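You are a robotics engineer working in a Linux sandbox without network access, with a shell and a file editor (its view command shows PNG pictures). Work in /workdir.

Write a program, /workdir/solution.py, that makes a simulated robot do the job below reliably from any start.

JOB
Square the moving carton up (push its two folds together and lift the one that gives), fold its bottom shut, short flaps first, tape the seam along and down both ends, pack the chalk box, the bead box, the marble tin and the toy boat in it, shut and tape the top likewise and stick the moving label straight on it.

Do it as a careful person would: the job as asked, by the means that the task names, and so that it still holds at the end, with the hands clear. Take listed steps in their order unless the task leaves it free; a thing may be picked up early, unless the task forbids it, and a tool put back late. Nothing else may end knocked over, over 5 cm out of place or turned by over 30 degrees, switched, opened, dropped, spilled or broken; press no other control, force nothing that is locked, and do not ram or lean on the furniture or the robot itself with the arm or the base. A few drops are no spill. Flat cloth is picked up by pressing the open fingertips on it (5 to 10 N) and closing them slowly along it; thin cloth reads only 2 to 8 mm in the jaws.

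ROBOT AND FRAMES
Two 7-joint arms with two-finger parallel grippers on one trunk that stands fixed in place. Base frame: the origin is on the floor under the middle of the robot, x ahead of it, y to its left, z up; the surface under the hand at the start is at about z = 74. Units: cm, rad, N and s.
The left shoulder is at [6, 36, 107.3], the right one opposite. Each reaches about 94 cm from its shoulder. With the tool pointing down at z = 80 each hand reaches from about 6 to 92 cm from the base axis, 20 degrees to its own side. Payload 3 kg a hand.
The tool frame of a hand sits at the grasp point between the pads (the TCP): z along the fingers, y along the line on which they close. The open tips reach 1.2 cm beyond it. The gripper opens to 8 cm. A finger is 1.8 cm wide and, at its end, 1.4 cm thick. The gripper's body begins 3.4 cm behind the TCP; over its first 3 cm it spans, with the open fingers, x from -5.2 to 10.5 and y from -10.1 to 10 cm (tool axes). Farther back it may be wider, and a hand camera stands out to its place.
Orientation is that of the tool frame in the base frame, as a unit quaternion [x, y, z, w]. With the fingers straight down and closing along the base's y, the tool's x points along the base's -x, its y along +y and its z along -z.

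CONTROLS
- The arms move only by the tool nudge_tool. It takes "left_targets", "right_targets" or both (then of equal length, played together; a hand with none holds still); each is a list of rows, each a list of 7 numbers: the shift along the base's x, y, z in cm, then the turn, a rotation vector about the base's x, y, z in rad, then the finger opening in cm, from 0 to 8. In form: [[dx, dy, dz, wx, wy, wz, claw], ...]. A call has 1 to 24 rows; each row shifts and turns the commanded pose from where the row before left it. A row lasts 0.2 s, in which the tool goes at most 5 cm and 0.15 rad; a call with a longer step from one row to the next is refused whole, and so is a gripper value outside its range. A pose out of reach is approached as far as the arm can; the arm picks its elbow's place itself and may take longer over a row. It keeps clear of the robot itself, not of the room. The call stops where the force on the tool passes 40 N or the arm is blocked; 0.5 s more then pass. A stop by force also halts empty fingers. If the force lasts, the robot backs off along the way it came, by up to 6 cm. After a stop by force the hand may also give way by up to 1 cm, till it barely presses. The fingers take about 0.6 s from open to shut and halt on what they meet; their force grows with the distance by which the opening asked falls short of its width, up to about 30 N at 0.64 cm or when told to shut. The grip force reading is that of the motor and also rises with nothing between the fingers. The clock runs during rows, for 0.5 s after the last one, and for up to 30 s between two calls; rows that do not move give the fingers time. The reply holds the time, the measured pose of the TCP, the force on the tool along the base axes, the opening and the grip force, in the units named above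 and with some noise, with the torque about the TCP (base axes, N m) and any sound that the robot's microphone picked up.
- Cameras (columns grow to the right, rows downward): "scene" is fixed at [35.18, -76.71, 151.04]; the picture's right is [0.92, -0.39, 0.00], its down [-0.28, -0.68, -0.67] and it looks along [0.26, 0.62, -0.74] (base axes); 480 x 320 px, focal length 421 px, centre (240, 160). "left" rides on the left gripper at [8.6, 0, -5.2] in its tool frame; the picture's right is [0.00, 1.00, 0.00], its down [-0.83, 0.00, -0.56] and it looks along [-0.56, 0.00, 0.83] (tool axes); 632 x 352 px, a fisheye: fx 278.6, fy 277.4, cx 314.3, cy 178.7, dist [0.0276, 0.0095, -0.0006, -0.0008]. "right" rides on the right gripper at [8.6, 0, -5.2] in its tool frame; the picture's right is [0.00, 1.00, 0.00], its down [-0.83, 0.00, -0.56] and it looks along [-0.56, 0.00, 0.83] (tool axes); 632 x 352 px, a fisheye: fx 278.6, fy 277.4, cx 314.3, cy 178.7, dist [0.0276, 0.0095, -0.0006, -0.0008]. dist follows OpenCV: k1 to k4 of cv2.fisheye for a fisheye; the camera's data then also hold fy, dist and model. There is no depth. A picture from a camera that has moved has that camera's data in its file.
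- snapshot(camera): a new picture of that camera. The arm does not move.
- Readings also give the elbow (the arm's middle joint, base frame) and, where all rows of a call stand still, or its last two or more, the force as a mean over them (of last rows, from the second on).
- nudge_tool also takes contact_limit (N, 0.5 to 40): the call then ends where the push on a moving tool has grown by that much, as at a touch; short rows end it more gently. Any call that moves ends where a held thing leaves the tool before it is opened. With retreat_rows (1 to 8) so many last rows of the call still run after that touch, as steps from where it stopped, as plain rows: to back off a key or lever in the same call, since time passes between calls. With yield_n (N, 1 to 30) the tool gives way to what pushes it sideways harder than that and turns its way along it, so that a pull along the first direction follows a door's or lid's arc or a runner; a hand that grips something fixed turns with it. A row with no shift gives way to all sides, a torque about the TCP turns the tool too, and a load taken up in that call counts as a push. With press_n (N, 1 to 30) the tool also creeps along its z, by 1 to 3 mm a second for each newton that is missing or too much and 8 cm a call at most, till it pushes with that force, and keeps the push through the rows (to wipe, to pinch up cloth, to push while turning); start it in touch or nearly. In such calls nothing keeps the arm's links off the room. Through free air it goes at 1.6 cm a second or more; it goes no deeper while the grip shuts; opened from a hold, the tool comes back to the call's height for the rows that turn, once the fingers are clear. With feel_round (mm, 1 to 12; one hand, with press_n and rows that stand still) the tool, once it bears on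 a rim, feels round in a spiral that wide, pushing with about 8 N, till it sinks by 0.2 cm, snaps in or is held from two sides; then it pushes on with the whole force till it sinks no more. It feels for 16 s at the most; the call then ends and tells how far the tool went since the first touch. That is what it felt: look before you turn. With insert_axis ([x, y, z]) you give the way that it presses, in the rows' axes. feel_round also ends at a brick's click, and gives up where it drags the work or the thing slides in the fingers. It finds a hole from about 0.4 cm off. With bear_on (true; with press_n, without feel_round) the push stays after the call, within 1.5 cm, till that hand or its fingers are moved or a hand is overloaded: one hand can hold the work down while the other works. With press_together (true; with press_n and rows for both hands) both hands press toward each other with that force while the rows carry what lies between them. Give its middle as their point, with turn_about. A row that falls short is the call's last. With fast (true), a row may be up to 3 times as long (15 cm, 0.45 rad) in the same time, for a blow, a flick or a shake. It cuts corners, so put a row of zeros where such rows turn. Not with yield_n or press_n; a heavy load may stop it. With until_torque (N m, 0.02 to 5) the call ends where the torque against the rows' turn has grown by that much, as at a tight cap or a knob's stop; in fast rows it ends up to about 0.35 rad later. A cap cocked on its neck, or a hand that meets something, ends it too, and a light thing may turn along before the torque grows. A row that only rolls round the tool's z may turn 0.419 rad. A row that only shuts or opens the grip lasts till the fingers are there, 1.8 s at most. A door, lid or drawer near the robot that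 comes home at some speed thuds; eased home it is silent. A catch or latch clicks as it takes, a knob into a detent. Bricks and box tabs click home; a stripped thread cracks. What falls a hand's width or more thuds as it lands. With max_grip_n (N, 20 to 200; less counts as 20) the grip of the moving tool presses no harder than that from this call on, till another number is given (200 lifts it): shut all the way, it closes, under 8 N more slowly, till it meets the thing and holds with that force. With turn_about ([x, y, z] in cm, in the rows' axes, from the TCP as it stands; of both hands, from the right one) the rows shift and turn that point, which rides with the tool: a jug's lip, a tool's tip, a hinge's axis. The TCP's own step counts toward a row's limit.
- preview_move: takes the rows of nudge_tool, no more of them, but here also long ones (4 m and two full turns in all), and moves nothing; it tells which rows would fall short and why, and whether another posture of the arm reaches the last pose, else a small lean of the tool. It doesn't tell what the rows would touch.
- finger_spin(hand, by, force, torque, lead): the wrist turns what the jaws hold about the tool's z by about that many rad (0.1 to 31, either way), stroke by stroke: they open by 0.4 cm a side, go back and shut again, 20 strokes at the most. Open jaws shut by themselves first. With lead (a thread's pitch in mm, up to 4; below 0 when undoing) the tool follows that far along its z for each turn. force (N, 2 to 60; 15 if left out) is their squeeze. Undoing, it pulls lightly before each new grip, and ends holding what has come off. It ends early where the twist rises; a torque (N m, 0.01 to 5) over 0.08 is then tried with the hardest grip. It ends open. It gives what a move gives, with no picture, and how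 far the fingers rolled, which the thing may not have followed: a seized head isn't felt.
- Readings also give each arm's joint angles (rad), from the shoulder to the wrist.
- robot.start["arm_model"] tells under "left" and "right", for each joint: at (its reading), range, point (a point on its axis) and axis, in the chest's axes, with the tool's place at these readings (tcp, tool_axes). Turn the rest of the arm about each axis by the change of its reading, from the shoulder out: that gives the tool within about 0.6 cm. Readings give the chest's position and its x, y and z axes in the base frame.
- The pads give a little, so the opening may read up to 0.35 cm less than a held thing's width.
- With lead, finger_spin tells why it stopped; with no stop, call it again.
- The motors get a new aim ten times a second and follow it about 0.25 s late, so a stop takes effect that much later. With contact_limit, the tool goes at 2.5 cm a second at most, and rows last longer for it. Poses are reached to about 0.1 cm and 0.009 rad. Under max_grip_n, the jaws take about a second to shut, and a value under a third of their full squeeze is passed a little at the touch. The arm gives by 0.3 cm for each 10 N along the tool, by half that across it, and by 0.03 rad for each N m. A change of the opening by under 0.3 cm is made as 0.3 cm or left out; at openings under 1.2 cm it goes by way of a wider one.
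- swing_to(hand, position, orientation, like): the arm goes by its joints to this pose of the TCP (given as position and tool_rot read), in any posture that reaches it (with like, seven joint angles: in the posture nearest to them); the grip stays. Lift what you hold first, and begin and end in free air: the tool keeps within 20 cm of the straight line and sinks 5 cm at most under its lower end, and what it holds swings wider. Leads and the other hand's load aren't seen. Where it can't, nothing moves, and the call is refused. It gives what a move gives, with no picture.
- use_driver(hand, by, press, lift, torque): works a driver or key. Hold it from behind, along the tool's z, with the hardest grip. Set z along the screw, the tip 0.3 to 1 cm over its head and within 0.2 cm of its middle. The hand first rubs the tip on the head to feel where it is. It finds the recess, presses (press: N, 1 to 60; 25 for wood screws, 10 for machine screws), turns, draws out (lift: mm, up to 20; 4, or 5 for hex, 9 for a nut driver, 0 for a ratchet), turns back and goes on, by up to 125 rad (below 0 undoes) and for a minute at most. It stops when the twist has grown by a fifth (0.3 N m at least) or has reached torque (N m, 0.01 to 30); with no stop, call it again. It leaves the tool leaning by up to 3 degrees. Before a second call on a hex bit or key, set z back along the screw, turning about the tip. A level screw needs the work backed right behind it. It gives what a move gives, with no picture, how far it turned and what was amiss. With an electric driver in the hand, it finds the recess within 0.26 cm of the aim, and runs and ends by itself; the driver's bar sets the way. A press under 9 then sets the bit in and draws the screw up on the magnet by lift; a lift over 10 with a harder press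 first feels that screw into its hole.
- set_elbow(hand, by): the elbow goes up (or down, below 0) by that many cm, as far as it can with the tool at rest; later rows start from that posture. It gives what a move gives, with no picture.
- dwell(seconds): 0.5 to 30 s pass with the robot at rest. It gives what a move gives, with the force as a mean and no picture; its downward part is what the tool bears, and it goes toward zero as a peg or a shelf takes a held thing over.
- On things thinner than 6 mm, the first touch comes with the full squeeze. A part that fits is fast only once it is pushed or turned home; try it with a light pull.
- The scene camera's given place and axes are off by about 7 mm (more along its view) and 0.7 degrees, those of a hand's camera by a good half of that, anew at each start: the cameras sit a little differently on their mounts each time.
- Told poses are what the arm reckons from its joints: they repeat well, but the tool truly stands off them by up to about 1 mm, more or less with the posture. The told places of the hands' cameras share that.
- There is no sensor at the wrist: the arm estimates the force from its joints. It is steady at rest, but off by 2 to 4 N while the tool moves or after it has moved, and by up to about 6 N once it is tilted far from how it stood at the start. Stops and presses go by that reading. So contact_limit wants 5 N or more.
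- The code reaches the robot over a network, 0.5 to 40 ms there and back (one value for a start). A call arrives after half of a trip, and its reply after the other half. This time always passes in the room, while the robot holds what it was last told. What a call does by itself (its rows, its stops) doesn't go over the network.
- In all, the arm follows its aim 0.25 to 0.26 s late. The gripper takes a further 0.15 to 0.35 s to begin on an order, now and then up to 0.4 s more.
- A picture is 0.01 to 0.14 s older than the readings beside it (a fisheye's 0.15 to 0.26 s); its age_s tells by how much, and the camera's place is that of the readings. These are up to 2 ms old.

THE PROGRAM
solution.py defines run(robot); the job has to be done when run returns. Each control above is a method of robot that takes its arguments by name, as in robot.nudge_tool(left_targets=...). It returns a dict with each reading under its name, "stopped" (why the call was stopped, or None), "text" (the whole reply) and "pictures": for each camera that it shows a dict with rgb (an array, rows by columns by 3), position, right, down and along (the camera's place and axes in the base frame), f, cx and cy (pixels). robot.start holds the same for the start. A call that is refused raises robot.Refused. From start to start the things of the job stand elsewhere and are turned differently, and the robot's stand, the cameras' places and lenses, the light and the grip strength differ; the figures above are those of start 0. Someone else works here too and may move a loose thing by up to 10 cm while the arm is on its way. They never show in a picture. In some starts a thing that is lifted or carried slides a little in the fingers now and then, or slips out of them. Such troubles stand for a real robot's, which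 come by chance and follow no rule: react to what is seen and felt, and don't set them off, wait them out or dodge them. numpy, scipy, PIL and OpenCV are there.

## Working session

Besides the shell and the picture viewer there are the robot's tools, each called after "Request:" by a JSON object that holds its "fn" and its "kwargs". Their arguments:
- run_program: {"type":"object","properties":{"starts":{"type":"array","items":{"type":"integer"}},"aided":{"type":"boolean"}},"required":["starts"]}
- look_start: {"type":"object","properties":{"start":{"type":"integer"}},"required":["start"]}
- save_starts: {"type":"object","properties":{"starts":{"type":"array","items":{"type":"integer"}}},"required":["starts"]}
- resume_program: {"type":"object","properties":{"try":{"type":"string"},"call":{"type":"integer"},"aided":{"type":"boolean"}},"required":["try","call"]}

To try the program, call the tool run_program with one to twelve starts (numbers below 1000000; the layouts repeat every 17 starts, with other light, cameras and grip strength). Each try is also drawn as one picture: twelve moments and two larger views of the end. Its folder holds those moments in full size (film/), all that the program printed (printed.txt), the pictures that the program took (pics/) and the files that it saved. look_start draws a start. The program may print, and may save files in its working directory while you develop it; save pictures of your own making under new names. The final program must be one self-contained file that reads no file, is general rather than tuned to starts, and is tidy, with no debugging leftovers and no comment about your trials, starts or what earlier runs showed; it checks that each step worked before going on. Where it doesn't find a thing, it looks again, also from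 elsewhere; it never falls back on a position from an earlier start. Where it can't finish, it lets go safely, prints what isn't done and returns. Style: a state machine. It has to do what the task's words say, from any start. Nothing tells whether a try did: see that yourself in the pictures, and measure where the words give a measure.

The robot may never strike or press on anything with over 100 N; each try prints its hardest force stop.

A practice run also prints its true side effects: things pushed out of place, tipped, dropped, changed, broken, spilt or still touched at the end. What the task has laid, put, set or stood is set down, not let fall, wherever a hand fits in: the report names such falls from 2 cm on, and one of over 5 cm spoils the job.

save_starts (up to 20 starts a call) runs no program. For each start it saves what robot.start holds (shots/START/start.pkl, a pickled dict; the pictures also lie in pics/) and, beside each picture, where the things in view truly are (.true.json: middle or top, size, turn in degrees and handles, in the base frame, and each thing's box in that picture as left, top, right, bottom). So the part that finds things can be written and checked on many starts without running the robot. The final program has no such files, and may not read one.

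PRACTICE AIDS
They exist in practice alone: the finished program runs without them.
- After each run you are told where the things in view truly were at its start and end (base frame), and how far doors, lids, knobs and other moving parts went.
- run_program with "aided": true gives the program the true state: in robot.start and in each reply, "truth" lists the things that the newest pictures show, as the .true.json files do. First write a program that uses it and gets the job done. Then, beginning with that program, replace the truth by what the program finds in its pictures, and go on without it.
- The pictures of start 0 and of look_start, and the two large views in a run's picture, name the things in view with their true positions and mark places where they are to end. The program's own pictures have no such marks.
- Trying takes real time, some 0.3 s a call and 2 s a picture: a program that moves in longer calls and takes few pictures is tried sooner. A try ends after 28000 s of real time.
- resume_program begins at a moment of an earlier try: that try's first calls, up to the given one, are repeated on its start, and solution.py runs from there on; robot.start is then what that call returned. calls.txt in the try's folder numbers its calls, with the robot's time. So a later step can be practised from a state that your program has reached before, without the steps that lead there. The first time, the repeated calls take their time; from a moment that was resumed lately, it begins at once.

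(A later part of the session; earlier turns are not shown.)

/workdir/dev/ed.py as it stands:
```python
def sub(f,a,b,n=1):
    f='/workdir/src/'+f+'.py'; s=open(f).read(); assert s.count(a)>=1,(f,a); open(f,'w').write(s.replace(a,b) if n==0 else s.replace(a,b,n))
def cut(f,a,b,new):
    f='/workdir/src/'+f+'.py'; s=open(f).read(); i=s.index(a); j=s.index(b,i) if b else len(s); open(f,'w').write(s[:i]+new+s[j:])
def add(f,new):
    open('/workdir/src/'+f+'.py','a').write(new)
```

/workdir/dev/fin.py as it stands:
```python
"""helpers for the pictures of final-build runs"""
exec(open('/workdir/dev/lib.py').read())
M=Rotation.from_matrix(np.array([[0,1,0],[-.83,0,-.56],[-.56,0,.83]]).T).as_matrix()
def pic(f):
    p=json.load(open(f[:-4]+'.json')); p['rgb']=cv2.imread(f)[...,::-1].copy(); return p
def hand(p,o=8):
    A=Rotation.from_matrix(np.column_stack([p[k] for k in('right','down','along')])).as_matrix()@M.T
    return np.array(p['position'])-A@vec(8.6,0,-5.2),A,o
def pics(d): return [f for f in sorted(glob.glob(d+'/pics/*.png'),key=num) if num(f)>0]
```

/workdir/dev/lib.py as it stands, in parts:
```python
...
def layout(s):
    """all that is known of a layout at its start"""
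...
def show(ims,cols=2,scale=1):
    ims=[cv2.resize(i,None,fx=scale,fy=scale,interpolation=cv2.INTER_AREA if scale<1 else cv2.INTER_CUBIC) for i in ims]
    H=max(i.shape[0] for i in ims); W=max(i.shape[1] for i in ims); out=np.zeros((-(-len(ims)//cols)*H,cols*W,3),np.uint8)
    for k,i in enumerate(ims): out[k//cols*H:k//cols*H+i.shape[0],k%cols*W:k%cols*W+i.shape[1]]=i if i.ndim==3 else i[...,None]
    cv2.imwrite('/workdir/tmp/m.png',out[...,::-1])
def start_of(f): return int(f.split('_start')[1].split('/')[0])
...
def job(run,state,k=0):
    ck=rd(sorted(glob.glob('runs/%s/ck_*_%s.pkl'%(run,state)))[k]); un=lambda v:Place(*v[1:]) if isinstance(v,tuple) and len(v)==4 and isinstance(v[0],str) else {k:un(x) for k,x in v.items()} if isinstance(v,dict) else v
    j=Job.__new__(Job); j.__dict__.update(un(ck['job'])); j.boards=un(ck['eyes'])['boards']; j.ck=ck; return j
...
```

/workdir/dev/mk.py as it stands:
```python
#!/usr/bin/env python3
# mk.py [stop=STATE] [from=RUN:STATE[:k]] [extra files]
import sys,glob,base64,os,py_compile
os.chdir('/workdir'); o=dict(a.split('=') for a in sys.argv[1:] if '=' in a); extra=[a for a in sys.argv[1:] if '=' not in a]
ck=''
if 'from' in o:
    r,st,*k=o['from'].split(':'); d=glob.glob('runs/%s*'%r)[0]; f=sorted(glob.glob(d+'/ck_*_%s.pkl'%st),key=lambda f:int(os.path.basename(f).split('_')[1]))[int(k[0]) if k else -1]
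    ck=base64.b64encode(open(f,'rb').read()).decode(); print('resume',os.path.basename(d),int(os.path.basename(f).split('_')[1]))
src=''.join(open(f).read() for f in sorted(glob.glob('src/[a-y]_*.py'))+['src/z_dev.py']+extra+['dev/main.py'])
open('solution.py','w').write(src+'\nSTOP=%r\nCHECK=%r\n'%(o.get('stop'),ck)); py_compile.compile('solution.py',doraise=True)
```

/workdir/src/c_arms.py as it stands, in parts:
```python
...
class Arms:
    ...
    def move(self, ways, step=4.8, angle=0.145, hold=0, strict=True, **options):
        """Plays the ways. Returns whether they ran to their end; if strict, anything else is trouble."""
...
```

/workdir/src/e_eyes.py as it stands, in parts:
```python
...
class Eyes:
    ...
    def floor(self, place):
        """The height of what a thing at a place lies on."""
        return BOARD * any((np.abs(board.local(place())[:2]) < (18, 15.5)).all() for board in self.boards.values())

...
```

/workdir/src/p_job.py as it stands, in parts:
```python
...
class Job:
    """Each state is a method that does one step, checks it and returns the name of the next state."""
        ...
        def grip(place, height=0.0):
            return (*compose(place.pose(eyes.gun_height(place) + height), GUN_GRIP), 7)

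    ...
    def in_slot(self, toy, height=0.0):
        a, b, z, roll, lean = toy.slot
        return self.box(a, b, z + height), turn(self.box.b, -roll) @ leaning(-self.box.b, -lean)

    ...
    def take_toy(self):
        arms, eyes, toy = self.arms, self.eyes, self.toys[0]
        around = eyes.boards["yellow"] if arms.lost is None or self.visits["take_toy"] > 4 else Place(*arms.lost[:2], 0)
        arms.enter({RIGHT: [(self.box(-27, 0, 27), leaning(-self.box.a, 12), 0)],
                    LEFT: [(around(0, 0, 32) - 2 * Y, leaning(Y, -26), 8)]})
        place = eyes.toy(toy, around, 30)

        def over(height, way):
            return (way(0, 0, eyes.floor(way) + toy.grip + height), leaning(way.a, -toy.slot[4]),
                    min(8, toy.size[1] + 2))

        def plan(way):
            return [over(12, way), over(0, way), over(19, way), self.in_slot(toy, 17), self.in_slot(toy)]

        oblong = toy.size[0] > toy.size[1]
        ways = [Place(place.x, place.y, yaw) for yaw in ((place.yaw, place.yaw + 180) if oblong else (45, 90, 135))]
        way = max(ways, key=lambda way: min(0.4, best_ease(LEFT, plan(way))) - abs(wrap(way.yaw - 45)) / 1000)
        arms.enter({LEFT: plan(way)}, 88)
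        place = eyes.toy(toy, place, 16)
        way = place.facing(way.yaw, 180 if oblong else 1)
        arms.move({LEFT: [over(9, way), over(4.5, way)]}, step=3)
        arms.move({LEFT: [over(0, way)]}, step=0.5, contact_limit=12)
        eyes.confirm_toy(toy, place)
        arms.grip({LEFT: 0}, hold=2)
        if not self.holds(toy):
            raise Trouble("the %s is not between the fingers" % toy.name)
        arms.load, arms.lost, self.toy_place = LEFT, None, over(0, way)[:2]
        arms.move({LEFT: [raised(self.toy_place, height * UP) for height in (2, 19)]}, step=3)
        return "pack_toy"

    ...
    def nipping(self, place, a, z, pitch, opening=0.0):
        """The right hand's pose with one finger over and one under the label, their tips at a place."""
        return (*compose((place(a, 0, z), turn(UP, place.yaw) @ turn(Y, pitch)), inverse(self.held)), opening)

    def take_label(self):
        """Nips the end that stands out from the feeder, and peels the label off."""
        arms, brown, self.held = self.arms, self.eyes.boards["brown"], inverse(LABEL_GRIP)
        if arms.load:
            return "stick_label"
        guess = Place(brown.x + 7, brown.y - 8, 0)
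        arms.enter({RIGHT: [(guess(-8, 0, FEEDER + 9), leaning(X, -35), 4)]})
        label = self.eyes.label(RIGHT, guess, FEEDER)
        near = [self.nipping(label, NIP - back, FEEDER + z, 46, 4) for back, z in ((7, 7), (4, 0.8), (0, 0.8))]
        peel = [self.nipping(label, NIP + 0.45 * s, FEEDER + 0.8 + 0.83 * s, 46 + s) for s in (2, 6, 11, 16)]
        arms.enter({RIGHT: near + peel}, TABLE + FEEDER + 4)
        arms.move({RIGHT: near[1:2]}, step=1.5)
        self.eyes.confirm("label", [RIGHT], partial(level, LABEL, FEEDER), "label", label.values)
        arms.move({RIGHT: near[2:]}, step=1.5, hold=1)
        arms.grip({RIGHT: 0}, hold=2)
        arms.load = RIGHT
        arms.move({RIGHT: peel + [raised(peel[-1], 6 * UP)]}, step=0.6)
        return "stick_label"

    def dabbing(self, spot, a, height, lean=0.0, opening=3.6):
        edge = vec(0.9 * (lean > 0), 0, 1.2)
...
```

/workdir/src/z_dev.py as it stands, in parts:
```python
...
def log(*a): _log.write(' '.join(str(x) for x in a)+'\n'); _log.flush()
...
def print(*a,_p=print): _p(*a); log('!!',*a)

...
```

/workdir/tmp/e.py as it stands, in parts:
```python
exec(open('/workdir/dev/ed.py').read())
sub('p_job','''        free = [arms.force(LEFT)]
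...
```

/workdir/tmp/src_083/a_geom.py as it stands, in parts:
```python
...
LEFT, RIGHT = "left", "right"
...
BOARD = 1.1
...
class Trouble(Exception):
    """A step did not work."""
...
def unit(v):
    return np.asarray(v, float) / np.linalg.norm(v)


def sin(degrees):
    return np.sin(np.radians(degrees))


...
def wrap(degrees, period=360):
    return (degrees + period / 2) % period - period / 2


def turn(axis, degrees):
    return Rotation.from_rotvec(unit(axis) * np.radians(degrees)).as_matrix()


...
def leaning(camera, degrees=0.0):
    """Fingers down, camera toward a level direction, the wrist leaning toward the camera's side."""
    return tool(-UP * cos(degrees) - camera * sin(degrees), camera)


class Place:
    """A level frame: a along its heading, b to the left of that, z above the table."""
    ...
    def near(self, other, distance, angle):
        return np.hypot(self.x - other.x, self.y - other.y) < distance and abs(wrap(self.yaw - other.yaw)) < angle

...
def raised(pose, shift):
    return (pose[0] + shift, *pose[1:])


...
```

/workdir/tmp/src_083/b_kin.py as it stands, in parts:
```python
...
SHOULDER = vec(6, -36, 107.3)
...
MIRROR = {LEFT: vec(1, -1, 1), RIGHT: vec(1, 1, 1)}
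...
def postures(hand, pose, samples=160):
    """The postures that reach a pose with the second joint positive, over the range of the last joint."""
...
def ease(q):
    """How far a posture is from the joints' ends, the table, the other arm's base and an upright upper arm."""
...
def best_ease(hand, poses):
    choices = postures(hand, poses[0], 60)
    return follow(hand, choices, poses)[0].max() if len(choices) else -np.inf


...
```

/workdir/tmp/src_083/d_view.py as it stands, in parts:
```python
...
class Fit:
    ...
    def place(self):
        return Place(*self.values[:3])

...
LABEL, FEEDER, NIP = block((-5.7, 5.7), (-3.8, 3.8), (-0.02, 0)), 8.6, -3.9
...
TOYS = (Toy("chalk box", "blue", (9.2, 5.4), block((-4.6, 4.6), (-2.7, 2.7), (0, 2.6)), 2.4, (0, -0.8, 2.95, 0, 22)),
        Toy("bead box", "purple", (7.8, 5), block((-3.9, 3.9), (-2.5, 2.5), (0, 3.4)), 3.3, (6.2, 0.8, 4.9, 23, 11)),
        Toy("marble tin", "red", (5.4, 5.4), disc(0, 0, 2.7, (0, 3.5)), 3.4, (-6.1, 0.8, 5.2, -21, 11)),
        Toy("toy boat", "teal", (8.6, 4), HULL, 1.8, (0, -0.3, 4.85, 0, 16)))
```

```bash
cd /workdir && cp -r src tmp/src_089 && python3 - <<'E'
import re,glob,numpy as np
rows=[]
for f in glob.glob('runs/*/log.txt'):
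    st=''
    for l in open(f):
        if l.startswith('=='): st=l.split()[1]
        for m in re.finditer(r'([LR])\[([^\]]*)\] F\[[^\]]*\] o\S+ q\[([^\]]*)\]',l):
            q=list(map(float,m.group(3).split()))
            if len(q)==7: rows.append((abs(q[3]),f.split('/')[1],st,m.group(1),m.group(2),q,l[l.rfind(']')+1:].strip()[:90]))
rows.sort(key=lambda r:r[0])
for r in rows[:14]: print(r)
print([r[0] for r in rows[14:200:10]])
E
cat > dev/reach3.py <<'E'
exec(open('/workdir/dev/lib.py').read())
for s in (8,1,6):
  T=layout(s)
  for toy in TOYS:
    t=T[toy.name]; out=[]
    for flip in (0,180):
        way=Place(*t['centre'][:2],t['yaw']+flip)
        radial=unit((way()-SHOULDER*MIRROR[LEFT])*(1,1,0))
        o=[]
        for roll in (0,4,8,12):
            pose=way(0,0,BOARD+toy.grip), turn(way.a,roll*np.sign(radial@way.b))@leaning(way.a,-toy.slot[4])
            q=postures(LEFT,pose); q=q[ease(q)>0.05] if len(q) else q
            o.append('%.2f'%q[:,3].max() if len(q) else '-')
        out.append('%d: '%way.yaw+' '.join(o))
    print(s,toy.name,out)
E
python3 dev/reach3.py
```

```text
(0.19, '076_start95', 'turn_over', 'L', '33.6 53.8 166.2', [1.58, -0.35, -1.58, 0.19, 0.15, 2.21, -2.4], '')
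(0.3, '066_start52', 'square', 'L', '70.8 -6.2 96.9', [0.3, 1.4, 1.1, 0.3, -0.5, 1.7, -0.5], '')
(0.39, '078_start322', 'check_open', 'R', '70.8 -9.3 122.5', [0.1, 0.94, 1.08, 0.39, -0.74, 2.01, -1.72], 'right hand out of reach, approached as far as the arm can: row 1 (row 1: the arm is stretc')
(0.4, '066_start52', 'square', 'L', '70.8 -6.1 96.9', [0.2, 1.4, 1.1, 0.4, -0.5, 1.7, -0.5], 'left hand out of reach, approached as far as the arm can: row 4 (row 4: the arm is stretch')
(0.4, '066_start52', 'square', 'L', '70.9 -5.9 97.4', [0.5, 1.2, -0.1, 0.4, 0.6, 1.7, -0.7], 'left hand out of reach, approached as far as the arm can: row 1 (row 1: the arm is stretch')
(0.4, '066_start52', 'square', 'L', '70.8 -6.1 96.8', [0.4, 1.2, 0.2, 0.4, 0.3, 1.7, -0.7], 'left hand out of reach, approached as far as the arm can: row 5 (row 5: the arm is stretch')
(0.4, '066_start52', 'square', 'L', '70.9 -6.3 96.9', [0.4, 1.2, 0.2, 0.4, 0.3, 1.7, -0.7], '')
(0.4, '066_start52', 'square', 'L', '71.0 -5.8 97.4', [0.4, 1.2, 0.2, 0.4, 0.3, 1.7, -0.7], 'left hand out of reach, approached as far as the arm can: row 1 (row 1: the arm is stretch')
(0.4, '066_start52', 'square', 'L', '70.7 -6.2 96.6', [0.3, 1.3, 0.8, 0.4, -0.3, 1.7, -0.6], 'left hand out of reach, approached as far as the arm can: row 5 (row 5: the arm is stretch')
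(0.4, '066_start52', 'square', 'L', '70.8 -6.2 96.6', [0.3, 1.3, 0.8, 0.4, -0.2, 1.7, -0.6], '')
(0.4, '066_start52', 'square', 'L', '70.9 -6.2 97.2', [0.3, 1.3, 0.8, 0.4, -0.2, 1.7, -0.6], 'left hand out of reach, approached as far as the arm can: row 1 (row 1: the arm is stretch')
(0.4, '069_start76', 'take_toy', 'L', '83.9 21.6 104.5', [0.0, 1.1, 0.2, 0.4, 0.2, 1.6, 1.6], '')
(0.4, '068_start69', 'square', 'L', '70.5 -4.2 96.7', [0.2, 1.4, 1.2, 0.4, -0.5, 1.7, -0.5], 'left hand out of reach, approached as far as the arm can: row 5 (row 5: the arm is stretch')
(0.4, '068_start69', 'square', 'L', '70.5 -4.2 96.8', [0.2, 1.4, 1.2, 0.4, -0.5, 1.8, -0.5], 'left hand out of reach, approached as far as the arm can: row 1 (row 1: the arm is stretch')
[0.4, 0.5, 0.5, 0.7, 0.8, 0.8, 0.8, 0.85, 0.9, 0.9, 0.9, 0.9, 0.92, 0.95, 0.98, 1.0, 1.0, 1.0, 1.0]
8 chalk box ['84: - 0.73 0.91 1.04', '264: 0.78 0.95 1.07 1.16']
8 bead box ['84: 1.56 1.62 1.68 1.74', '264: 1.48 1.56 1.62 1.68']
8 marble tin ['-3: 1.71 1.71 1.71 1.71', '177: 1.29 1.29 1.29 1.29']
8 toy boat ['83: 0.87 1.02 1.13 1.22', '263: 0.64 0.88 1.02 1.13']
1 chalk box ['77: 1.15 1.24 1.33 1.40', '257: 1.21 1.30 1.38 1.45']
1 bead box ['77: 1.74 1.80 1.85 1.90', '257: 1.66 1.72 1.77 1.83']
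1 marble tin ['-10: 1.89 1.89 1.89 1.89', '170: 1.54 1.54 1.54 1.54']
1 toy boat ['76: 1.26 1.34 1.41 1.48', '256: 1.12 1.22 1.31 1.38']
6 chalk box ['-3: 2.44 2.45 2.45 2.45', '177: 1.95 1.96 1.97 1.97']
6 bead box ['-3: 1.59 1.59 1.59 1.59', '177: 1.11 1.11 1.10 1.10']
6 marble tin ['-90: 1.91 1.96 2.01 2.06', '90: 1.88 1.94 1.99 2.03']
6 toy boat ['-4: 1.83 1.84 1.84 1.85', '176: 1.27 1.28 1.29 1.30']
```

```bash
cd /workdir && python3 - <<'E'
exec(open('/workdir/dev/ed.py').read())
sub('p_job','''        near = [self.nipping(label, NIP - back, FEEDER + z, 46, 4) for back, z in ((7, 7), (4, 0.8), (0, 0.8))]
''','''        near = [self.nipping(label, a, FEEDER + z, 46, 4) for a, z in ((-10.9, 7), (-7.9, 0.8), (-3.2, 0.1))]
''')
sub('p_job','''        arms.move({RIGHT: near[2:]}, step=1.5, hold=1)
        arms.grip({RIGHT: 0}, hold=2)
        arms.load = RIGHT
''','''        arms.move({RIGHT: near[2:]}, step=1.5, hold=1)
        for a, z, opening in ((-3.5, 0.2, 2.4), (-3.3, 1.3, 1.4), (-3.2, 1.6, 0)):
            arms.move({RIGHT: [self.nipping(label, a, FEEDER + z, 46, opening)]}, hold=2)
        if arms.opening(RIGHT) > 0.3:
            raise Trouble("the label does not lie flat between the fingers")
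        arms.load = RIGHT
''')
sub('p_job','''        """Nips the end that stands out from the feeder, and peels the label off."""
''','''        """Nips the end that stands out from the feeder, and peels the label off.

        The lower finger bends that end up to the pads' slope while they close, so that it does not wedge between them.
        """
''')
sub('p_job','''        place = eyes.toy(toy, around, 30)

        def over(height, way):
            return (way(0, 0, eyes.floor(way) + toy.grip + height), leaning(way.a, -toy.slot[4]),
                    min(8, toy.size[1] + 2))

        def plan(way):
            return [over(12, way), over(0, way), over(19, way), self.in_slot(toy, 17), self.in_slot(toy)]
''','''        place = eyes.toy(toy, around, 30)
        away = (place() - SHOULDER * MIRROR[LEFT]) * (1, 1, 0)

        def over(height, way):
            """For a toy that lies far off, the fingers slant outward, which adds to the reach."""
            slant = np.clip(np.linalg.norm(away) - 74, 0, 12) * unit(away) @ way.b
            return (way(0, 0, eyes.floor(way) + toy.grip + height + 3 * abs(sin(slant))),
                    turn(way.a, slant) @ leaning(way.a, -toy.slot[4]), min(8, toy.size[1] + 2))

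        def plan(way, spare=0.0):
            return [*(raised(over(height, way), spare * unit(away)) for height in (12, 0, 19)),
                    self.in_slot(toy, 17), self.in_slot(toy)]
''')
sub('p_job','''min(0.4, best_ease(LEFT, plan(way))) - abs(wrap(way.yaw - 45)) / 1000)''','''min(0.4, best_ease(LEFT, plan(way, 1.5))) - abs(wrap(way.yaw - 45)) / 1000)''')
E
cat > dev/reach4.py <<'E'
exec(open('/workdir/dev/lib.py').read())
import re
J=Job.__new__(Job)
for s in range(17):
  T=layout(s)
  ds=[d for d in sorted(glob.glob('runs/0[78]*')) if start_of(d+'/')%17==s and glob.glob(d+'/ck_*_take_toy.pkl')]
  if ds: J.box=job(ds[-1][5:],'take_toy').box
  else: J.box=Place(61.4,-8.3,117)
  line=[]
  for toy in TOYS:
    t=T[toy.name]; place=Place(*t['centre'][:2],t['yaw']); away=(place()-SHOULDER*MIRROR[LEFT])*(1,1,0)
    def over(height,way,k=1):
        slant = k*np.clip(np.linalg.norm(away) - 74, 0, 12) * unit(away) @ way.b
        return way(0, 0, BOARD + toy.grip + height + 3 * abs(sin(slant))), turn(way.a, slant) @ leaning(way.a, -toy.slot[4])
    def plan(way,spare=0,k=1): return [*(raised(over(h, way,k), spare * unit(away)) for h in (12, 0, 19)),J.in_slot(toy, 17), J.in_slot(toy)]
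    oblong = toy.size[0] > toy.size[1]
    ways = [Place(place.x, place.y, yaw) for yaw in ((place.yaw, place.yaw + 180) if oblong else (45, 90, 135))]
    pick=lambda *a:max(ways, key=lambda way: min(0.4, best_ease(LEFT, plan(way,*a))) - abs(wrap(way.yaw - 45)) / 1000)
    old,new=pick(0,0),pick(1.5,1); q=postures(LEFT,over(0,new))
    line.append('%d%s e%.2f q%.2f'%(new.yaw,'' if old is new else '(was %d)'%old.yaw,best_ease(LEFT,plan(new)),q[ease(q)>.05][:,3].max()))
  print(s,*line,sep=' | ')
E
python3 dev/reach4.py; sed -n 20,62p runs/089_start731862/calls.txt | tr '\n' ';'; ls runs/089_start731862/pics | head -30 | tr '\n' ' '
```

```text
0 | 176 e0.44 q2.11 | -4 e0.38 q1.83 | 45 e0.43 q2.17 | -5 e0.36 q2.00
1 | 77 e0.31 q1.17 | 77 e0.35 q1.74 | 45 e0.35 q1.83 | 76 e0.37 q1.28
2 | 176 e0.50 q2.53 | -4 e0.52 q2.22 | 45 e0.47 q2.54 | -5 e0.44 q2.42
3 | -3 e0.39 q2.65 | -3 e0.45 q1.83 | 45 e0.57 q2.20 | -4 e0.47 q2.09
4 | 79 e0.11 q2.67 | 79 e0.53 q2.50 | 45 e0.39 q2.55 | 78 e0.19 q2.77
5 | 352 e0.47 q2.20 | 352(was 172) e0.29 q2.82 | 45 e0.49 q2.48 | 171 e0.51 q2.33
6 | 177(was -3) e0.51 q1.95 | -3 e0.42 q1.59 | 45 e0.46 q1.99 | -4 e0.49 q1.83
7 | 96 e0.46 q1.98 | 96 e0.52 q2.48 | 45 e0.53 q2.53 | 95 e0.54 q2.15
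8 | 84 e0.30 q0.82 | 84 e0.42 q1.56 | 45 e0.46 q1.65 | 83 e0.43 q1.05
9 | -3 e0.40 q2.69 | -3 e0.36 q2.02 | 45 e0.42 q2.34 | -4 e0.38 q2.18
10 | 77 e0.54 q2.36 | 77 e0.55 q2.28 | 45 e0.54 q2.27 | 76 e0.42 q2.54
11 | 177 e0.46 q2.09 | -3 e0.40 q1.80 | 45 e0.46 q2.15 | -4 e0.37 q1.98
12 | 177 e0.47 q2.14 | -3 e0.41 q1.83 | 45 e0.47 q2.18 | -4 e0.47 q2.03
13 | -3 e0.39 q2.70 | -3 e0.47 q1.94 | 45 e0.55 q2.29 | -4 e0.45 q2.16
14 | 177 e0.43 q2.09 | -3 e0.37 q1.80 | 45 e0.44 q2.15 | -4 e0.35 q1.98
15 | 91 e0.46 q2.51 | 91 e0.52 q2.08 | 45 e0.53 q2.30 | 90 e0.54 q2.42
16 | 177 e0.56 q2.21 | -3 e0.51 q1.82 | 45 e0.61 q2.20 | -4 e0.51 q2.10
20 22.2 s nudge_tool;21 22.2 s snapshot;22 22.3 s snapshot;23 24.1 s preview_move;24 24.9 s nudge_tool;25 24.9 s preview_move;26 26.2 s nudge_tool;27 28.7 s swing_to;28 30.9 s swing_to;29 34.0 s swing_to;30 34.7 s nudge_tool;31 34.7 s preview_move;32 35.8 s nudge_tool;33 36.9 s nudge_tool;34 38.5 s nudge_tool;35 40.8 s nudge_tool;36 41.7 s nudge_tool;37 41.7 s preview_move;38 42.8 s nudge_tool;39 42.9 s preview_move;40 44.0 s nudge_tool;41 46.6 s swing_to;42 47.3 s nudge_tool;43 47.4 s preview_move;44 48.1 s nudge_tool;45 48.1 s snapshot;46 48.1 s snapshot;47 48.8 s preview_move;48 49.6 s nudge_tool;49 49.6 s preview_move;50 50.7 s nudge_tool;51 52.3 s swing_to;52 53.6 s nudge_tool;53 53.6 s preview_move;54 54.3 s nudge_tool;55 55.7 s nudge_tool;56 57.8 s nudge_tool;57 61.5 s nudge_tool;58 66.8 s nudge_tool;59 68.0 s nudge_tool;60 72.1 s nudge_tool;61 77.4 s nudge_tool;62 78.4 s nudge_tool;000_left.json 000_left.png 000_right.json 000_right.png 000_scene.json 000_scene.png 013_left.json 013_left.png 014_right.json 014_right.png 024_left.json 024_left.png 025_right.json 025_right.png 053_left.json 053_left.png 054_right.json 054_right.png 082_left.json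 082_left.png 083_right.json 083_right.png 106_left.json 106_left.png 107_right.json 107_right.png 135_left.json 135_left.png 136_right.json 136_right.png 
```

```bash
cd /workdir && python3 - <<'E'
exec(open('/workdir/dev/ed.py').read())
sub('p_job','''        def plan(way, spare=0.0):
            return [*(raised(over(height, way), spare * unit(away)) for height in (12, 0, 19)),
                    self.in_slot(toy, 17), self.in_slot(toy)]
''','''        def plan(way):
            return [over(12, way), over(0, way), over(19, way), self.in_slot(toy, 17), self.in_slot(toy)]
''')
sub('p_job','plan(way, 1.5)','plan(way)')
sub('p_job','np.linalg.norm(away) - 74, 0, 12','np.linalg.norm(away) - 73, 0, 12')
E
sed -n 54,95p runs/089_start731862/calls.txt | awk '{printf "%s:%s:%s ",$1,$2,substr($4,1,3)}'; echo; sed -n 50,80p runs/088_start1015/calls.txt | awk '{printf "%s:%s:%s ",$1,$2,substr($4,1,3)}'; ls runs/089_start731862/film; python3 -c "
exec(open('dev/fin.py').read())
d='runs/089_start731862/'
show([cv2.imread(d+'pics/%s.png'%n)[...,::-1] for n in ('053_left','054_right','082_left','083_right','106_left','107_right')]+[cv2.imread(f)[...,::-1][:352] for f in sorted(glob.glob(d+'film/*.png'))[2:4]],2,.8)
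"
```

```text
54:54.3:nud 55:55.7:nud 56:57.8:nud 57:61.5:nud 58:66.8:nud 59:68.0:nud 60:72.1:nud 61:77.4:nud 62:78.4:nud 63:79.9:nud 64:83.4:nud 65:83.5:pre 66:83.5:pre 67:85.0:nud 68:85.0:sna 69:85.0:sna 70:85.7:pre 71:86.5:nud 72:86.5:pre 73:87.6:nud 74:87.7:pre 75:88.8:nud 76:90.5:nud 77:91.6:nud 78:93.2:nud 79:95.3:nud 80:96.4:nud 81:96.4:pre 82:97.5:nud 83:97.5:pre 84:99.4:nud 85:101.6:swi 86:102.3:nud 87:102.4:pre 88:103.1:nud 89:103.1:sna 90:103.2:sna 91:103.8:pre 92:104.6:nud 93:104.6:pre 94:105.8:nud 95:107.5:swi 
50:52.6:nud 51:54.4:swi 52:55.6:nud 53:55.6:pre 54:56.3:nud 55:57.6:nud 56:59.7:nud 57:63.4:nud 58:68.7:nud 59:69.9:nud 60:74.0:nud 61:79.3:nud 62:80.2:nud 63:83.9:nud 64:86.8:nud 65:87.9:nud 66:88.0:pre 67:88.0:pre 68:89.8:nud 69:89.8:sna 70:89.9:sna 71:92.6:nud 72:94.4:swi 73:96.3:swi 74:97.5:nud 75:97.5:pre 76:100.9:swi 77:104.1:swi 78:104.8:nud 79:104.8:pre 80:105.5:nud 00_0s.png
01_37s.png
02_62s.png
03_95s.png
04_140s.png
05_195s.png
06_245s.png
07_337s.png
08_462s.png
09_604s.png
10_674s.png
11_779s.png
```

View /workdir/tmp/m.png

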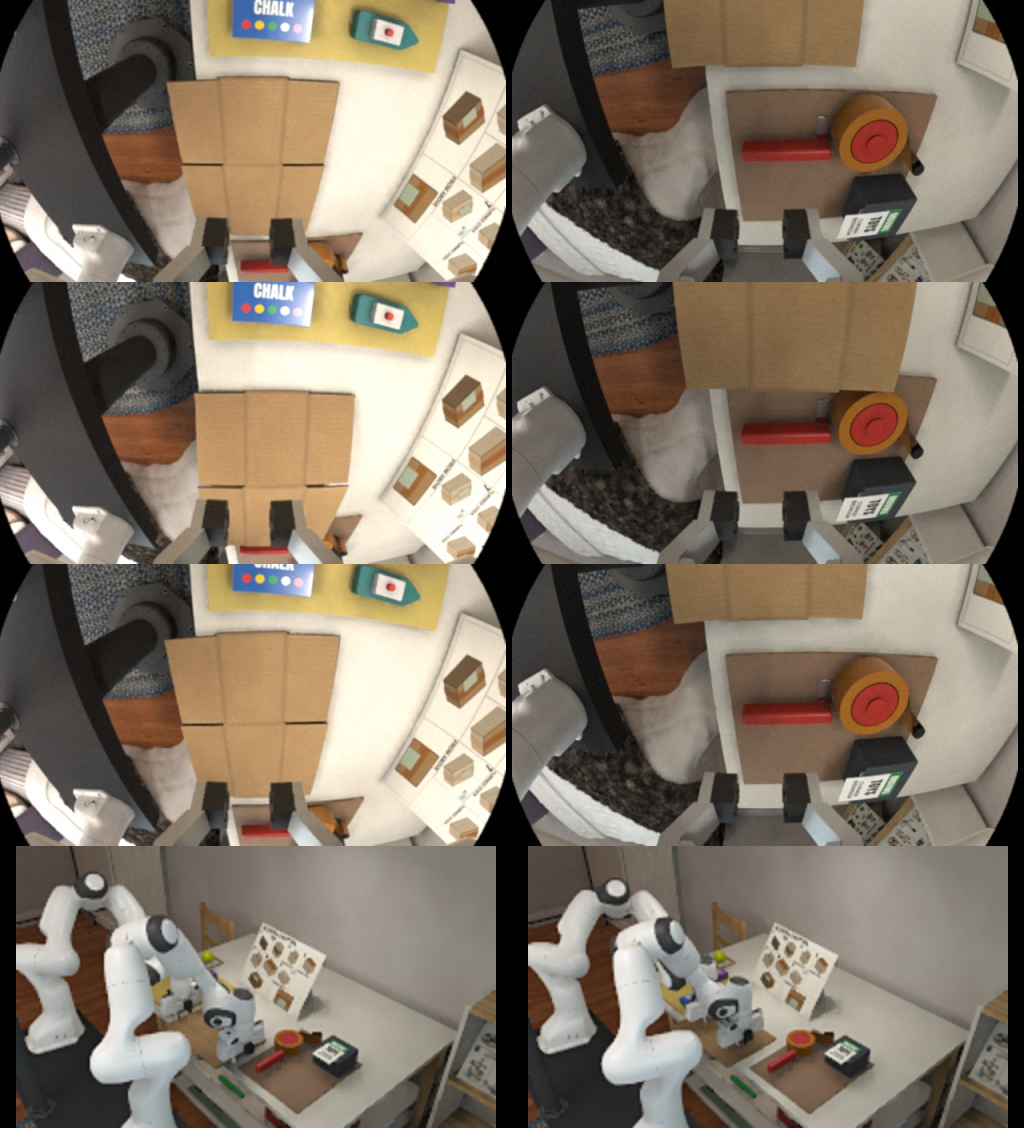

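```bash
cd /workdir && for d in runs/082*; do echo -n "${d##*start} L$((${d##*start}%17)) "; awk '/== open_up/{f=1;next} /== /{if(f)exit} f' $d/log.txt | grep -E '^#.*L\[.*R\[' | tail -5 | head -4 | sed -E 's/q\[[^]]*\]//g; s/o[0-9.]+//g; s/#[0-9]+ [0-9]+s//; s/R\[[^]]*\]//; s/L\[[^ ]* [^ ]* /z/' | tr -s ' ' | tr '\n' '|' ; echo; done | cut -c1-230; grep -h "back wall turns" /dev/null; for d in runs/089_start731862 runs/088_start1015; do python3 - <<E
exec(open('dev/fin.py').read())
for f in pics('$d')[4:6]: print(hand(pic(f))[0])
E
done
```

```text
327 L4  z76.2] F[0.4 2.7 -1.0] F[1.0 -1.6 1.4] | z76.2] F[-1.2 1.6 0.1] F[0.8 -1.5 1.8] | z76.2] F[-1.5 4.8 -0.5] F[-0.1 -3.8 2.2] | z75.8] F[0.8 -0.9 1.6] F[-0.5 -0.3 1.4] |
328 L5  z75.6] F[-1.6 6.8 0.7] F[-1.2 -6.4 1.1] | z76.2] F[-0.2 0.5 -0.7] F[0.4 -3.1 1.2] | z76.2] F[-0.2 7.6 -1.6] F[-1.7 -11.7 1.3] | z75.7] F[1.1 -2.8 0.5] F[-1.2 -1.5 -1.0] |
329 L6  z75.5] F[-0.7 5.6 0.2] F[0.8 -5.8 0.0] | z76.3] F[-0.6 2.1 -1.6] F[-1.0 -1.3 -0.8] | z76.2] F[0.4 6.9 -1.5] F[-0.6 -4.9 2.4] | z75.8] F[0.1 -1.2 0.3] F[-1.5 0.1 0.7] |
330 L7  z75.9] F[0.8 2.0 -0.7] F[0.5 -3.1 -0.1] | z76.3] F[0.6 1.7 -0.1] F[-0.3 -3.8 0.0] | z76.3] F[2.4 6.0 -1.4] F[-0.5 -6.1 -0.2] | z75.8] F[2.2 0.0 -1.0] F[0.1 -2.3 -0.5] |
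332 L9  z76.2] F[0.4 1.3 -0.4] F[0.4 -1.9 0.5] | z76.2] F[0.9 2.0 0.8] F[1.5 -1.1 -0.4] | z76.2] F[0.6 6.2 -0.4] F[0.6 -7.3 1.7] | z75.8] F[-1.5 -1.1 1.3] F[0.9 -0.1 0.8] |
334 L11  z76.3] F[-0.7 1.6 -1.9] F[-0.7 -2.6 0.9] | z76.3] F[-0.5 1.8 -1.6] F[0.6 -1.5 0.9] | z76.2] F[-0.3 5.7 -2.2] F[-2.0 -6.1 1.4] | z75.8] F[-0.9 0.0 -1.2] F[-1.0 -0.6 0.6] |
337 L14  z76.2] F[-0.3 1.2 -2.0] F[0.2 -2.5 0.7] | z76.3] F[-1.0 3.0 -1.9] F[-0.7 -3.8 0.4] | z76.2] F[0.1 10.5 -2.9] F[-1.9 -10.8 0.4] | z75.7] F[1.0 -0.2 -1.6] F[-0.4 -2.1 -0.2] |
339 L16  z76.2] F[-1.4 4.2 -1.2] F[0.6 -1.5 0.5] | z76.3] F[-1.5 2.2 -2.5] F[0.3 -2.4 1.1] | z76.3] F[-0.8 7.2 -0.7] F[-1.0 -6.2 1.2] | z75.8] F[-1.2 0.6 0.3] F[0.2 0.2 1.4] |
340 L0  z76.2] F[-0.1 -0.5 -3.1] F[1.6 -2.5 0.2] | z76.3] F[-0.6 0.9 -2.0] F[2.0 -3.3 0.4] | z76.2] F[0.1 4.3 -1.1] F[-1.4 -3.9 0.3] | z75.8] F[0.4 -1.0 -0.2] F[0.1 -1.5 0.0] |
341 L1  z76.3] F[0.0 3.0 -1.6] F[2.0 -3.4 0.1] | z76.3] F[0.2 2.8 -1.5] F[2.4 -3.4 0.5] | z76.2] F[0.8 6.8 -2.2] F[1.2 -8.3 1.5] | z75.8] F[0.2 0.0 1.6] F[1.6 -0.7 0.8] |
342 L2  z76.2] F[-0.5 2.0 -0.2] F[1.2 -1.8 -0.9] | z76.3] F[-2.1 1.4 -0.8] F[1.4 -1.5 0.7] | z76.3] F[-1.5 5.7 -0.4] F[2.7 -4.6 1.9] | z75.8] F[0.1 -1.2 1.1] F[0.7 0.1 2.8] |
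343 L3  z76.2] F[-1.0 3.2 -2.1] F[0.1 -1.0 1.3] | z76.3] F[-0.7 2.5 -2.5] F[0.2 -0.3 0.7] | z76.2] F[0.9 12.3 -4.6] F[1.3 -8.9 4.2] | z75.8] F[-0.1 1.7 0.0] F[1.7 -1.1 1.6] |
[50.  14.1 99.3]
[ 50.  -23.9  99.3]
[50.2 14.4 99.3]
[ 50.1 -23.6  99.1]
```

```bash
cd /workdir && python3 dev/mk.py stop=stand_up
```

```text
(no output)
```

Request:
{"fn": "run_program", "kwargs": {"starts": [731862,1001], "aided": true}}

```text
start 731862: the program ran to its end; ended at 88 s after 70 calls; force stops 0; side effects: none; picture: runs/094_start731862/film.png
truly, at the start (base frame, cm): moving carton middle [56.5, 1.3, 74.2], turned -95.0 degrees; chalk box middle [52.5, 22.3, 76.4], turned -3.0 degrees; moving carton inside top [52.0, 1.7, 81.8], turned -95.0 degrees; bead box middle [73.5, 31.0, 76.8], turned -3.0 degrees; marble tin middle [63.3, 30.6, 76.8], turned -90.0 degrees; toy boat middle [68.1, 22.0, 77.0], turned -4.0 degrees; moving label middle [70.0, -49.1, 82.6], turned -88.0 degrees; moving carton back wall middle [55.1, -13.7, 75.1], turned to 178.0 degrees (shut 90.0, open 0.0); moving carton back bottom flap middle [46.3, -12.9, 75.1], turned to 0.0 degrees (shut 90.0, open 0.0); moving carton back top flap middle [64.0, -14.5, 75.1], turned to 0.0 degrees (shut 90.0, open 0.0); red tape gun middle [62.3, -32.9, 78.0], turned 2.0 degrees; small yellow play board middle [62.0, 32.0, 74.5], turned -90.0 degrees; moving carton front bottom flap middle [47.6, 2.1, 74.2], turned to 0.0 degrees (shut 90.0, open 0.0); moving carton front top flap middle [65.3, 0.5, 74.2], turned to 0.0 degrees (shut 90.0, open 0.0); moving carton left wall middle [56.8, 4.8, 74.8], turned to 2.0 degrees (shut 90.0, open 0.0); moving carton left bottom flap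 middle [48.3, 5.5, 74.8], turned to 0.0 degrees (shut 90.0, open 0.0)
truly, at the end (base frame, cm): moving carton middle [54.1, -5.3, 74.2], turned -89.0 degrees; chalk box middle [52.5, 22.3, 76.4], turned -3.0 degrees; moving carton inside top [49.6, -5.3, 81.8], turned -89.0 degrees; bead box middle [73.5, 31.0, 76.8], turned -3.0 degrees; marble tin middle [63.3, 30.6, 76.8], turned -90.0 degrees; toy boat middle [68.1, 22.0, 77.0], turned -4.0 degrees; moving label middle [70.0, -49.1, 82.6], turned -88.0 degrees; moving carton left wall middle [54.0, 0.6, 79.8], turned to 45.0 degrees (shut 90.0, open 0.0); moving carton back wall middle [54.3, -15.9, 85.2], turned to 135.0 degrees (shut 90.0, open 0.0); moving carton left top flap middle [62.5, 0.7, 79.8], turned to 0.0 degrees (shut 90.0, open 0.0); moving carton left bottom flap middle [45.5, 0.4, 79.8], turned to 0.0 degrees (shut 90.0, open 0.0); moving carton right wall middle [54.3, -21.7, 79.5], turned to 45.0 degrees (shut 90.0, open 0.0); moving carton back bottom flap middle [45.4, -16.0, 85.2], turned to 0.0 degrees (shut 90.0, open 0.0); moving carton back top flap middle [63.1, -15.7, 85.2], turned to 0.0 degrees (shut 90.0, open 0.0); red tape gun middle [62.3, -32.9, 78.0], turned 2.0 degrees; moving carton right bottom flap middle [45.9, -21.8, 79.5], turned to 0.1 degrees (shut 90.0, open 0.0)
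truly, parts that move: moving carton back wall turns from 90 (shut) to 0 (open) degrees: 178 at the start, 76 to 178 on the way, 135 at the end; moving carton back bottom flap turns from 90 (shut) to 0 (open) degrees: 0 at the start, 0 to 0 on the way, 0 at the end; moving carton back top flap turns from 90 (shut) to 0 (open) degrees: 0 at the start, 0 to 0 on the way, 0 at the end; moving carton front bottom flap turns from 90 (shut) to 0 (open) degrees: 0 at the start, 0 to 0.2 on the way, 0.2 at the end; moving carton front top flap turns from 90 (shut) to 0 (open) degrees: 0 at the start, 0 to 0.1 on the way, 0.1 at the end; moving carton left wall turns from 90 (shut) to 0 (open) degrees: 2 at the start, 2 to 104 on the way, 45 at the end; moving carton left bottom flap turns from 90 (shut) to 0 (open) degrees: 0 at the start, 0 to 0 on the way, 0 at the end; moving carton left top flap turns from 90 (shut) to 0 (open) degrees: 0 at the start, 0 to 0 on the way, 0 at the end

start 1001: the program ran to its end; ended at 87 s after 70 calls; force stops 0; side effects: none; picture: runs/094_start1001/film.png
truly, at the start (base frame, cm): moving carton middle [61.0, 2.5, 74.2], turned -90.0 degrees; chalk box middle [51.3, 43.5, 76.4], turned -89.0 degrees; moving carton inside top [56.5, 2.5, 81.8], turned -90.0 degrees; bead box middle [61.5, 23.2, 76.8], turned -89.0 degrees; marble tin middle [60.4, 33.3, 76.8], turned -176.0 degrees; toy boat middle [52.2, 27.9, 77.0], turned -90.0 degrees; moving label middle [71.2, -46.3, 82.6], turned -86.0 degrees; moving carton back bottom flap middle [52.1, -12.5, 75.1], turned to 0.0 degrees (shut 90.0, open 0.0); moving carton back wall middle [61.0, -12.5, 75.1], turned to 178.0 degrees (shut 90.0, open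 0.0); red tape gun middle [62.8, -30.6, 78.0], turned 4.0 degrees; small yellow play board middle [61.7, 34.7, 74.5], turned -176.0 degrees; moving carton back top flap middle [69.9, -12.5, 75.1], turned to 0.0 degrees (shut 90.0, open 0.0); moving carton front bottom flap middle [52.1, 2.5, 74.2], turned to 0.0 degrees (shut 90.0, open 0.0); moving carton left bottom flap middle [52.5, 6.0, 74.8], turned to 0.0 degrees (shut 90.0, open 0.0); moving carton left wall middle [61.0, 6.0, 74.8], turned to 2.0 degrees (shut 90.0, open 0.0); small brown play board middle [63.6, -39.1, 74.5], turned -86.0 degrees
truly, at the end (base frame, cm): chalk box middle [52.2, 45.9, 76.4], turned -92.0 degrees; moving carton inside top [49.3, -3.5, 81.8], turned -89.0 degrees; bead box middle [61.4, 25.2, 76.8], turned -92.0 degrees; marble tin middle [60.7, 35.3, 76.8], turned -179.0 degrees; toy boat middle [52.3, 30.4, 77.0], turned -93.0 degrees; moving label middle [71.2, -46.3, 82.6], turned -86.0 degrees; moving carton back wall middle [53.9, -14.2, 84.9], turned to 136.2 degrees (shut 90.0, open 0.0); moving carton back bottom flap middle [45.0, -14.4, 84.9], turned to 0.0 degrees (shut 90.0, open 0.0); moving carton left wall middle [53.6, 2.3, 79.7], turned to 43.8 degrees (shut 90.0, open 0.0); moving carton right bottom flap middle [45.5, -20.1, 79.4], turned to 0.1 degrees (shut 90.0, open 0.0); moving carton left bottom flap middle [45.1, 2.2, 79.7], turned to 0.0 degrees (shut 90.0, open 0.0); moving carton back top flap middle [62.8, -14.1, 84.9], turned to 0.0 degrees (shut 90.0, open 0.0); moving carton left top flap middle [62.1, 2.5, 79.7], turned to 0.0 degrees (shut 90.0, open 0.0); moving carton right top flap middle [62.5, -19.8, 79.4], turned to 0.0 degrees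 (shut 90.0, open 0.0); red tape gun middle [62.8, -30.6, 78.0], turned 4.0 degrees; moving carton front bottom flap middle [44.8, -3.5, 74.2], turned to 0.2 degrees (shut 90.0, open 0.0)
truly, parts that move: moving carton back bottom flap turns from 90 (shut) to 0 (open) degrees: 0 at the start, 0 to 0 on the way, 0 at the end; moving carton back wall turns from 90 (shut) to 0 (open) degrees: 178 at the start, 76.9 to 178 on the way, 136.2 at the end; moving carton back top flap turns from 90 (shut) to 0 (open) degrees: 0 at the start, 0 to 0 on the way, 0 at the end; moving carton front bottom flap turns from 90 (shut) to 0 (open) degrees: 0 at the start, 0 to 0.2 on the way, 0.2 at the end; moving carton left bottom flap turns from 90 (shut) to 0 (open) degrees: 0 at the start, 0 to 0 on the way, 0 at the end; moving carton left wall turns from 90 (shut) to 0 (open) degrees: 2 at the start, 2 to 103.1 on the way, 43.8 at the end; moving carton front top flap turns from 90 (shut) to 0 (open) degrees: 0 at the start, 0 to 0.2 on the way, 0.2 at the end; moving carton left top flap turns from 90 (shut) to 0 (open) degrees: 0 at the start, 0 to 0 on the way, 0 at the end
```

```bash
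cd /workdir; for d in runs/094*; do echo $d; awk '/== place_flat/{f=1} f' $d/log.txt | grep -v -E ' sw |preview' | sed -E 's/q\[[^]]*\]//g; s/ o[0-9.]+ //g' | cut -c1-190 | tail -42; done
```

```text
runs/094_start1001
#34 39s L[61.1 5.8 77.2] F[-1.1 -1.2 2.2] R[61.2 -16.2 77.2] F[-0.5 0.4 -1.0] 
#35 40s L[61.1 5.9 76.3] F[-2.4 3.4 10.3] R[61.2 -16.2 76.5] F[-5.8 -2.8 15.2] 
#36 43s L[51.4 8.6 76.3] F[-2.0 8.4 13.4] R[51.5 -13.4 76.5] F[0.5 4.1 12.6] 
#37 44s L[51.3 8.4 85.2] F[-0.9 -2.3 0.8] R[51.2 -13.6 85.2] F[-0.9 0.9 -1.5] 
== check_flat 37 44s
#39 45s L[51.3 17.4 87.0] F[-0.9 0.9 -0.5] R[51.3 -22.6 87.0] F[0.1 1.6 -1.3] 
#41 46s L[51.2 17.4 99.3] F[-0.7 -0.3 -0.1] 
#44 51s R[51.3 -22.6 99.4] F[-0.4 1.2 -2.6] 
#46 52s L[51.3 16.4 99.3] F[-0.7 -0.4 1.6] R[51.3 -21.6 99.2] F[1.1 0.2 -1.0] 
   fit [51.6 15.9 -90.1 1.3] 0.94
   fit [51.6 15.9 -90.0 1.7] 0.94
   fit [51.3 15.7 -89.9 32.4] 0.47
   fit [62.2 36.4 -88.6] 0.83
   A bw=178 lw=2 ([51.4, 5.0, 74.2], -90.0, 0) [47.0, 5.0, 81.8]
== open_up 48 52s
#51 53s L[50.3 17.3 89.4] F[-0.6 -1.3 0.9] R[50.2 -22.9 89.9] F[-0.2 0.5 -0.5] 
#52 55s L[50.3 17.4 77.0] F[-0.6 -0.6 -0.4] R[50.2 -22.9 77.4] F[0.1 0.1 0.0] 
#53 57s L[50.3 16.7 75.4] F[0.4 -0.3 1.7] R[50.2 -22.2 75.9] F[0.9 1.1 -2.9] 
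#54 60s L[50.5 16.5 75.4] F[-0.3 21.0 5.9] R[50.3 -22.0 76.7] F[0.5 -22.4 -1.2] 
#55 66s L[50.3 16.8 75.6] F[-0.3 -0.7 2.7] R[50.2 -21.6 80.3] F[-0.2 0.7 -1.3] 
#56 67s L[50.3 17.5 75.5] F[0.2 -0.7 3.2] R[50.2 -22.8 78.5] F[-1.0 0.1 -0.9] 
#57 71s L[50.3 16.6 75.6] F[-0.4 5.4 2.6] R[50.2 -21.4 77.9] F[0.7 -4.2 0.0] 
#58 76s L[52.7 6.2 76.2] F[-1.2 2.0 1.0] R[52.6 -23.1 87.3] F[0.4 -1.8 -0.2] 
#59 77s L[52.8 6.2 76.2] F[-1.6 2.0 0.8] R[52.6 -22.3 87.5] F[0.8 -0.7 -0.4] 
#60 81s L[52.8 6.2 76.2] F[-1.6 6.0 0.3] R[52.6 -18.8 87.5] F[1.0 -5.3 0.5] 
#61 84s L[52.8 10.9 75.8] F[-0.1 -0.9 2.1] R[52.6 -24.8 83.3] F[0.3 -0.3 -0.9] 
#62 85s L[52.8 10.9 89.7] F[-0.1 1.2 0.9] R[52.7 -24.7 97.3] F[0.3 0.2 -1.5] 
== check_flat 62 85s
#65 86s L[54.0 7.6 99.2] F[-1.4 0.4 0.3] R[54.0 -30.3 99.2] F[-0.1 1.2 -2.0] 
   fit [53.6 7.6 -89.2 -0.1] 0.28
   fit [53.6 7.5 -89.1 41.8] 0.78
   fit [53.6 7.5 -88.9 42.6] 0.79
   fit [62.1 36.5 -88.8] 0.29
   fit [63.8 37.8 -94.2] 0.25
   fit [63.7 37.8 -94.0] 0.25
#68 87s L[50.1 10.6 103.2] F[-0.7 -0.1 2.0] R[50.0 -27.4 103.2] F[0.0 -0.7 -1.0] 
   fit [53.5 7.6 -89.3 -11.3] 0.48
   fit [53.3 7.6 -88.9 43.1] 0.83
   fit [53.2 7.6 -88.7 43.8] 0.85
   fit [61.9 36.5 -88.7] 0.78
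   A bw=136 lw=44 rw=44 False [49.3, -3.5, 81.8]
== stand_up 70 87s
runs/094_start731862
#24 25s L[52.4 13.5 105.7] F[-0.2 -0.7 -0.7] R[52.5 -26.5 105.8] F[-1.1 1.6 -2.5] 
#26 26s L[56.6 13.7 91.6] F[0.4 0.2 0.9] 
#30 35s R[54.7 -26.3 91.7] F[2.6 1.0 -0.6] 
#32 36s L[56.6 4.7 89.8] F[0.3 0.1 0.8] R[54.6 -17.2 89.8] F[1.9 -1.8 -1.4] 
#33 38s L[56.6 4.7 77.1] F[0.0 0.3 0.6] R[54.7 -17.4 77.2] F[0.9 -0.8 -0.8] 
#34 39s L[56.7 4.7 76.2] F[-2.4 3.6 9.9] R[54.7 -17.3 76.5] F[-3.6 -1.9 14.4] 
#35 41s L[50.1 6.4 76.2] F[0.1 7.2 12.6] R[50.1 -15.6 76.5] F[2.7 4.6 12.3] 
#36 42s L[50.0 6.2 85.1] F[-2.2 0.4 0.2] R[50.0 -15.9 85.1] F[1.4 0.1 -1.6] 
== check_flat 36 42s
#38 44s L[50.0 15.2 86.9] F[-0.9 -0.3 -1.3] R[49.9 -24.9 87.0] F[0.1 0.1 -1.1] 
#40 45s L[50.0 15.2 99.4] F[0.3 0.6 -2.0] 
#42 48s R[49.9 -24.8 99.4] F[0.9 0.4 -2.4] 
#44 49s L[50.0 14.2 99.2] F[0.0 0.7 -0.7] R[50.0 -23.8 99.2] F[1.4 -0.8 -1.5] 
   fit [50.0 13.7 -89.5 2.6] 0.95
   fit [50.0 13.8 -89.5 2.9] 0.94
   fit [49.9 13.6 -89.7 31.3] 0.47
   fit [61.9 31.8 -0.2] 0.84
   A bw=178 lw=2 ([50.2, 2.9, 74.2], -90.0, 0) [45.8, 2.8, 81.8]
== open_up 46 49s
#48 50s L[50.0 15.2 99.3] F[0.0 0.3 0.1] R[49.9 -24.8 99.4] F[1.4 1.6 1.5] 
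#50 51s L[48.7 15.2 89.5] F[-0.4 0.3 0.9] 
#52 54s R[49.0 -24.9 89.9] F[1.3 1.0 0.0] 
#54 55s L[48.6 15.3 89.5] F[0.1 0.1 0.8] R[49.0 -24.9 89.9] F[1.3 1.0 -0.1] 
#55 56s L[48.6 15.2 77.0] F[-1.2 -0.2 1.3] R[49.0 -24.9 77.3] F[1.4 -0.5 -1.4] 
#56 58s L[48.6 14.6 75.4] F[-0.1 2.0 -0.3] R[49.0 -24.3 75.9] F[3.2 -3.5 -0.7] 
#57 62s L[48.8 14.5 75.4] F[-0.1 25.6 4.1] R[49.0 -24.3 76.7] F[2.4 -25.2 -1.3] 
#58 68s L[48.6 14.7 75.6] F[-0.4 -1.0 0.1] R[49.0 -23.7 80.2] F[2.7 2.4 2.4] 
#59 69s L[48.6 15.4 75.5] F[-0.3 -0.6 0.2] R[49.0 -24.9 78.4] F[1.2 0.3 0.5] 
#60 73s L[48.7 14.5 75.5] F[-1.0 6.1 -0.3] R[49.0 -23.5 77.9] F[2.2 -5.0 -1.3] 
#61 78s L[52.8 4.5 76.2] F[-1.9 1.5 -2.1] R[53.0 -25.5 87.0] F[1.5 -3.0 -0.1] 
#62 79s L[52.8 4.5 76.2] F[-2.0 1.7 -0.6] R[53.1 -24.1 87.5] F[2.2 -4.2 -1.1] 
#63 83s L[52.9 4.6 76.2] F[-0.1 6.0 -2.4] R[53.1 -20.6 87.5] F[2.0 -7.5 1.8] 
#64 86s L[52.7 9.0 75.7] F[-1.6 -1.4 1.1] R[53.1 -26.7 83.3] F[1.4 -2.6 1.8] 
#65 87s L[52.7 9.1 89.7] F[-0.7 -0.4 -0.9] R[53.0 -26.7 97.3] F[0.8 0.0 -2.9] 
== check_flat 65 87s
#68 88s L[54.1 5.9 99.2] F[-0.2 0.0 0.4] R[54.4 -32.1 99.2] F[1.0 1.9 -1.6] 
   fit [53.9 5.8 -89.3 1.2] 0.26
   fit [53.6 5.7 -89.3 42.9] 0.67
   fit [53.8 5.7 -89.3 44.5] 0.77
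   fit [62.1 32.0 -0.3] 0.57
   A bw=135 lw=45 rw=45 False [49.6, -5.3, 81.8]
== stand_up 70 88s
```

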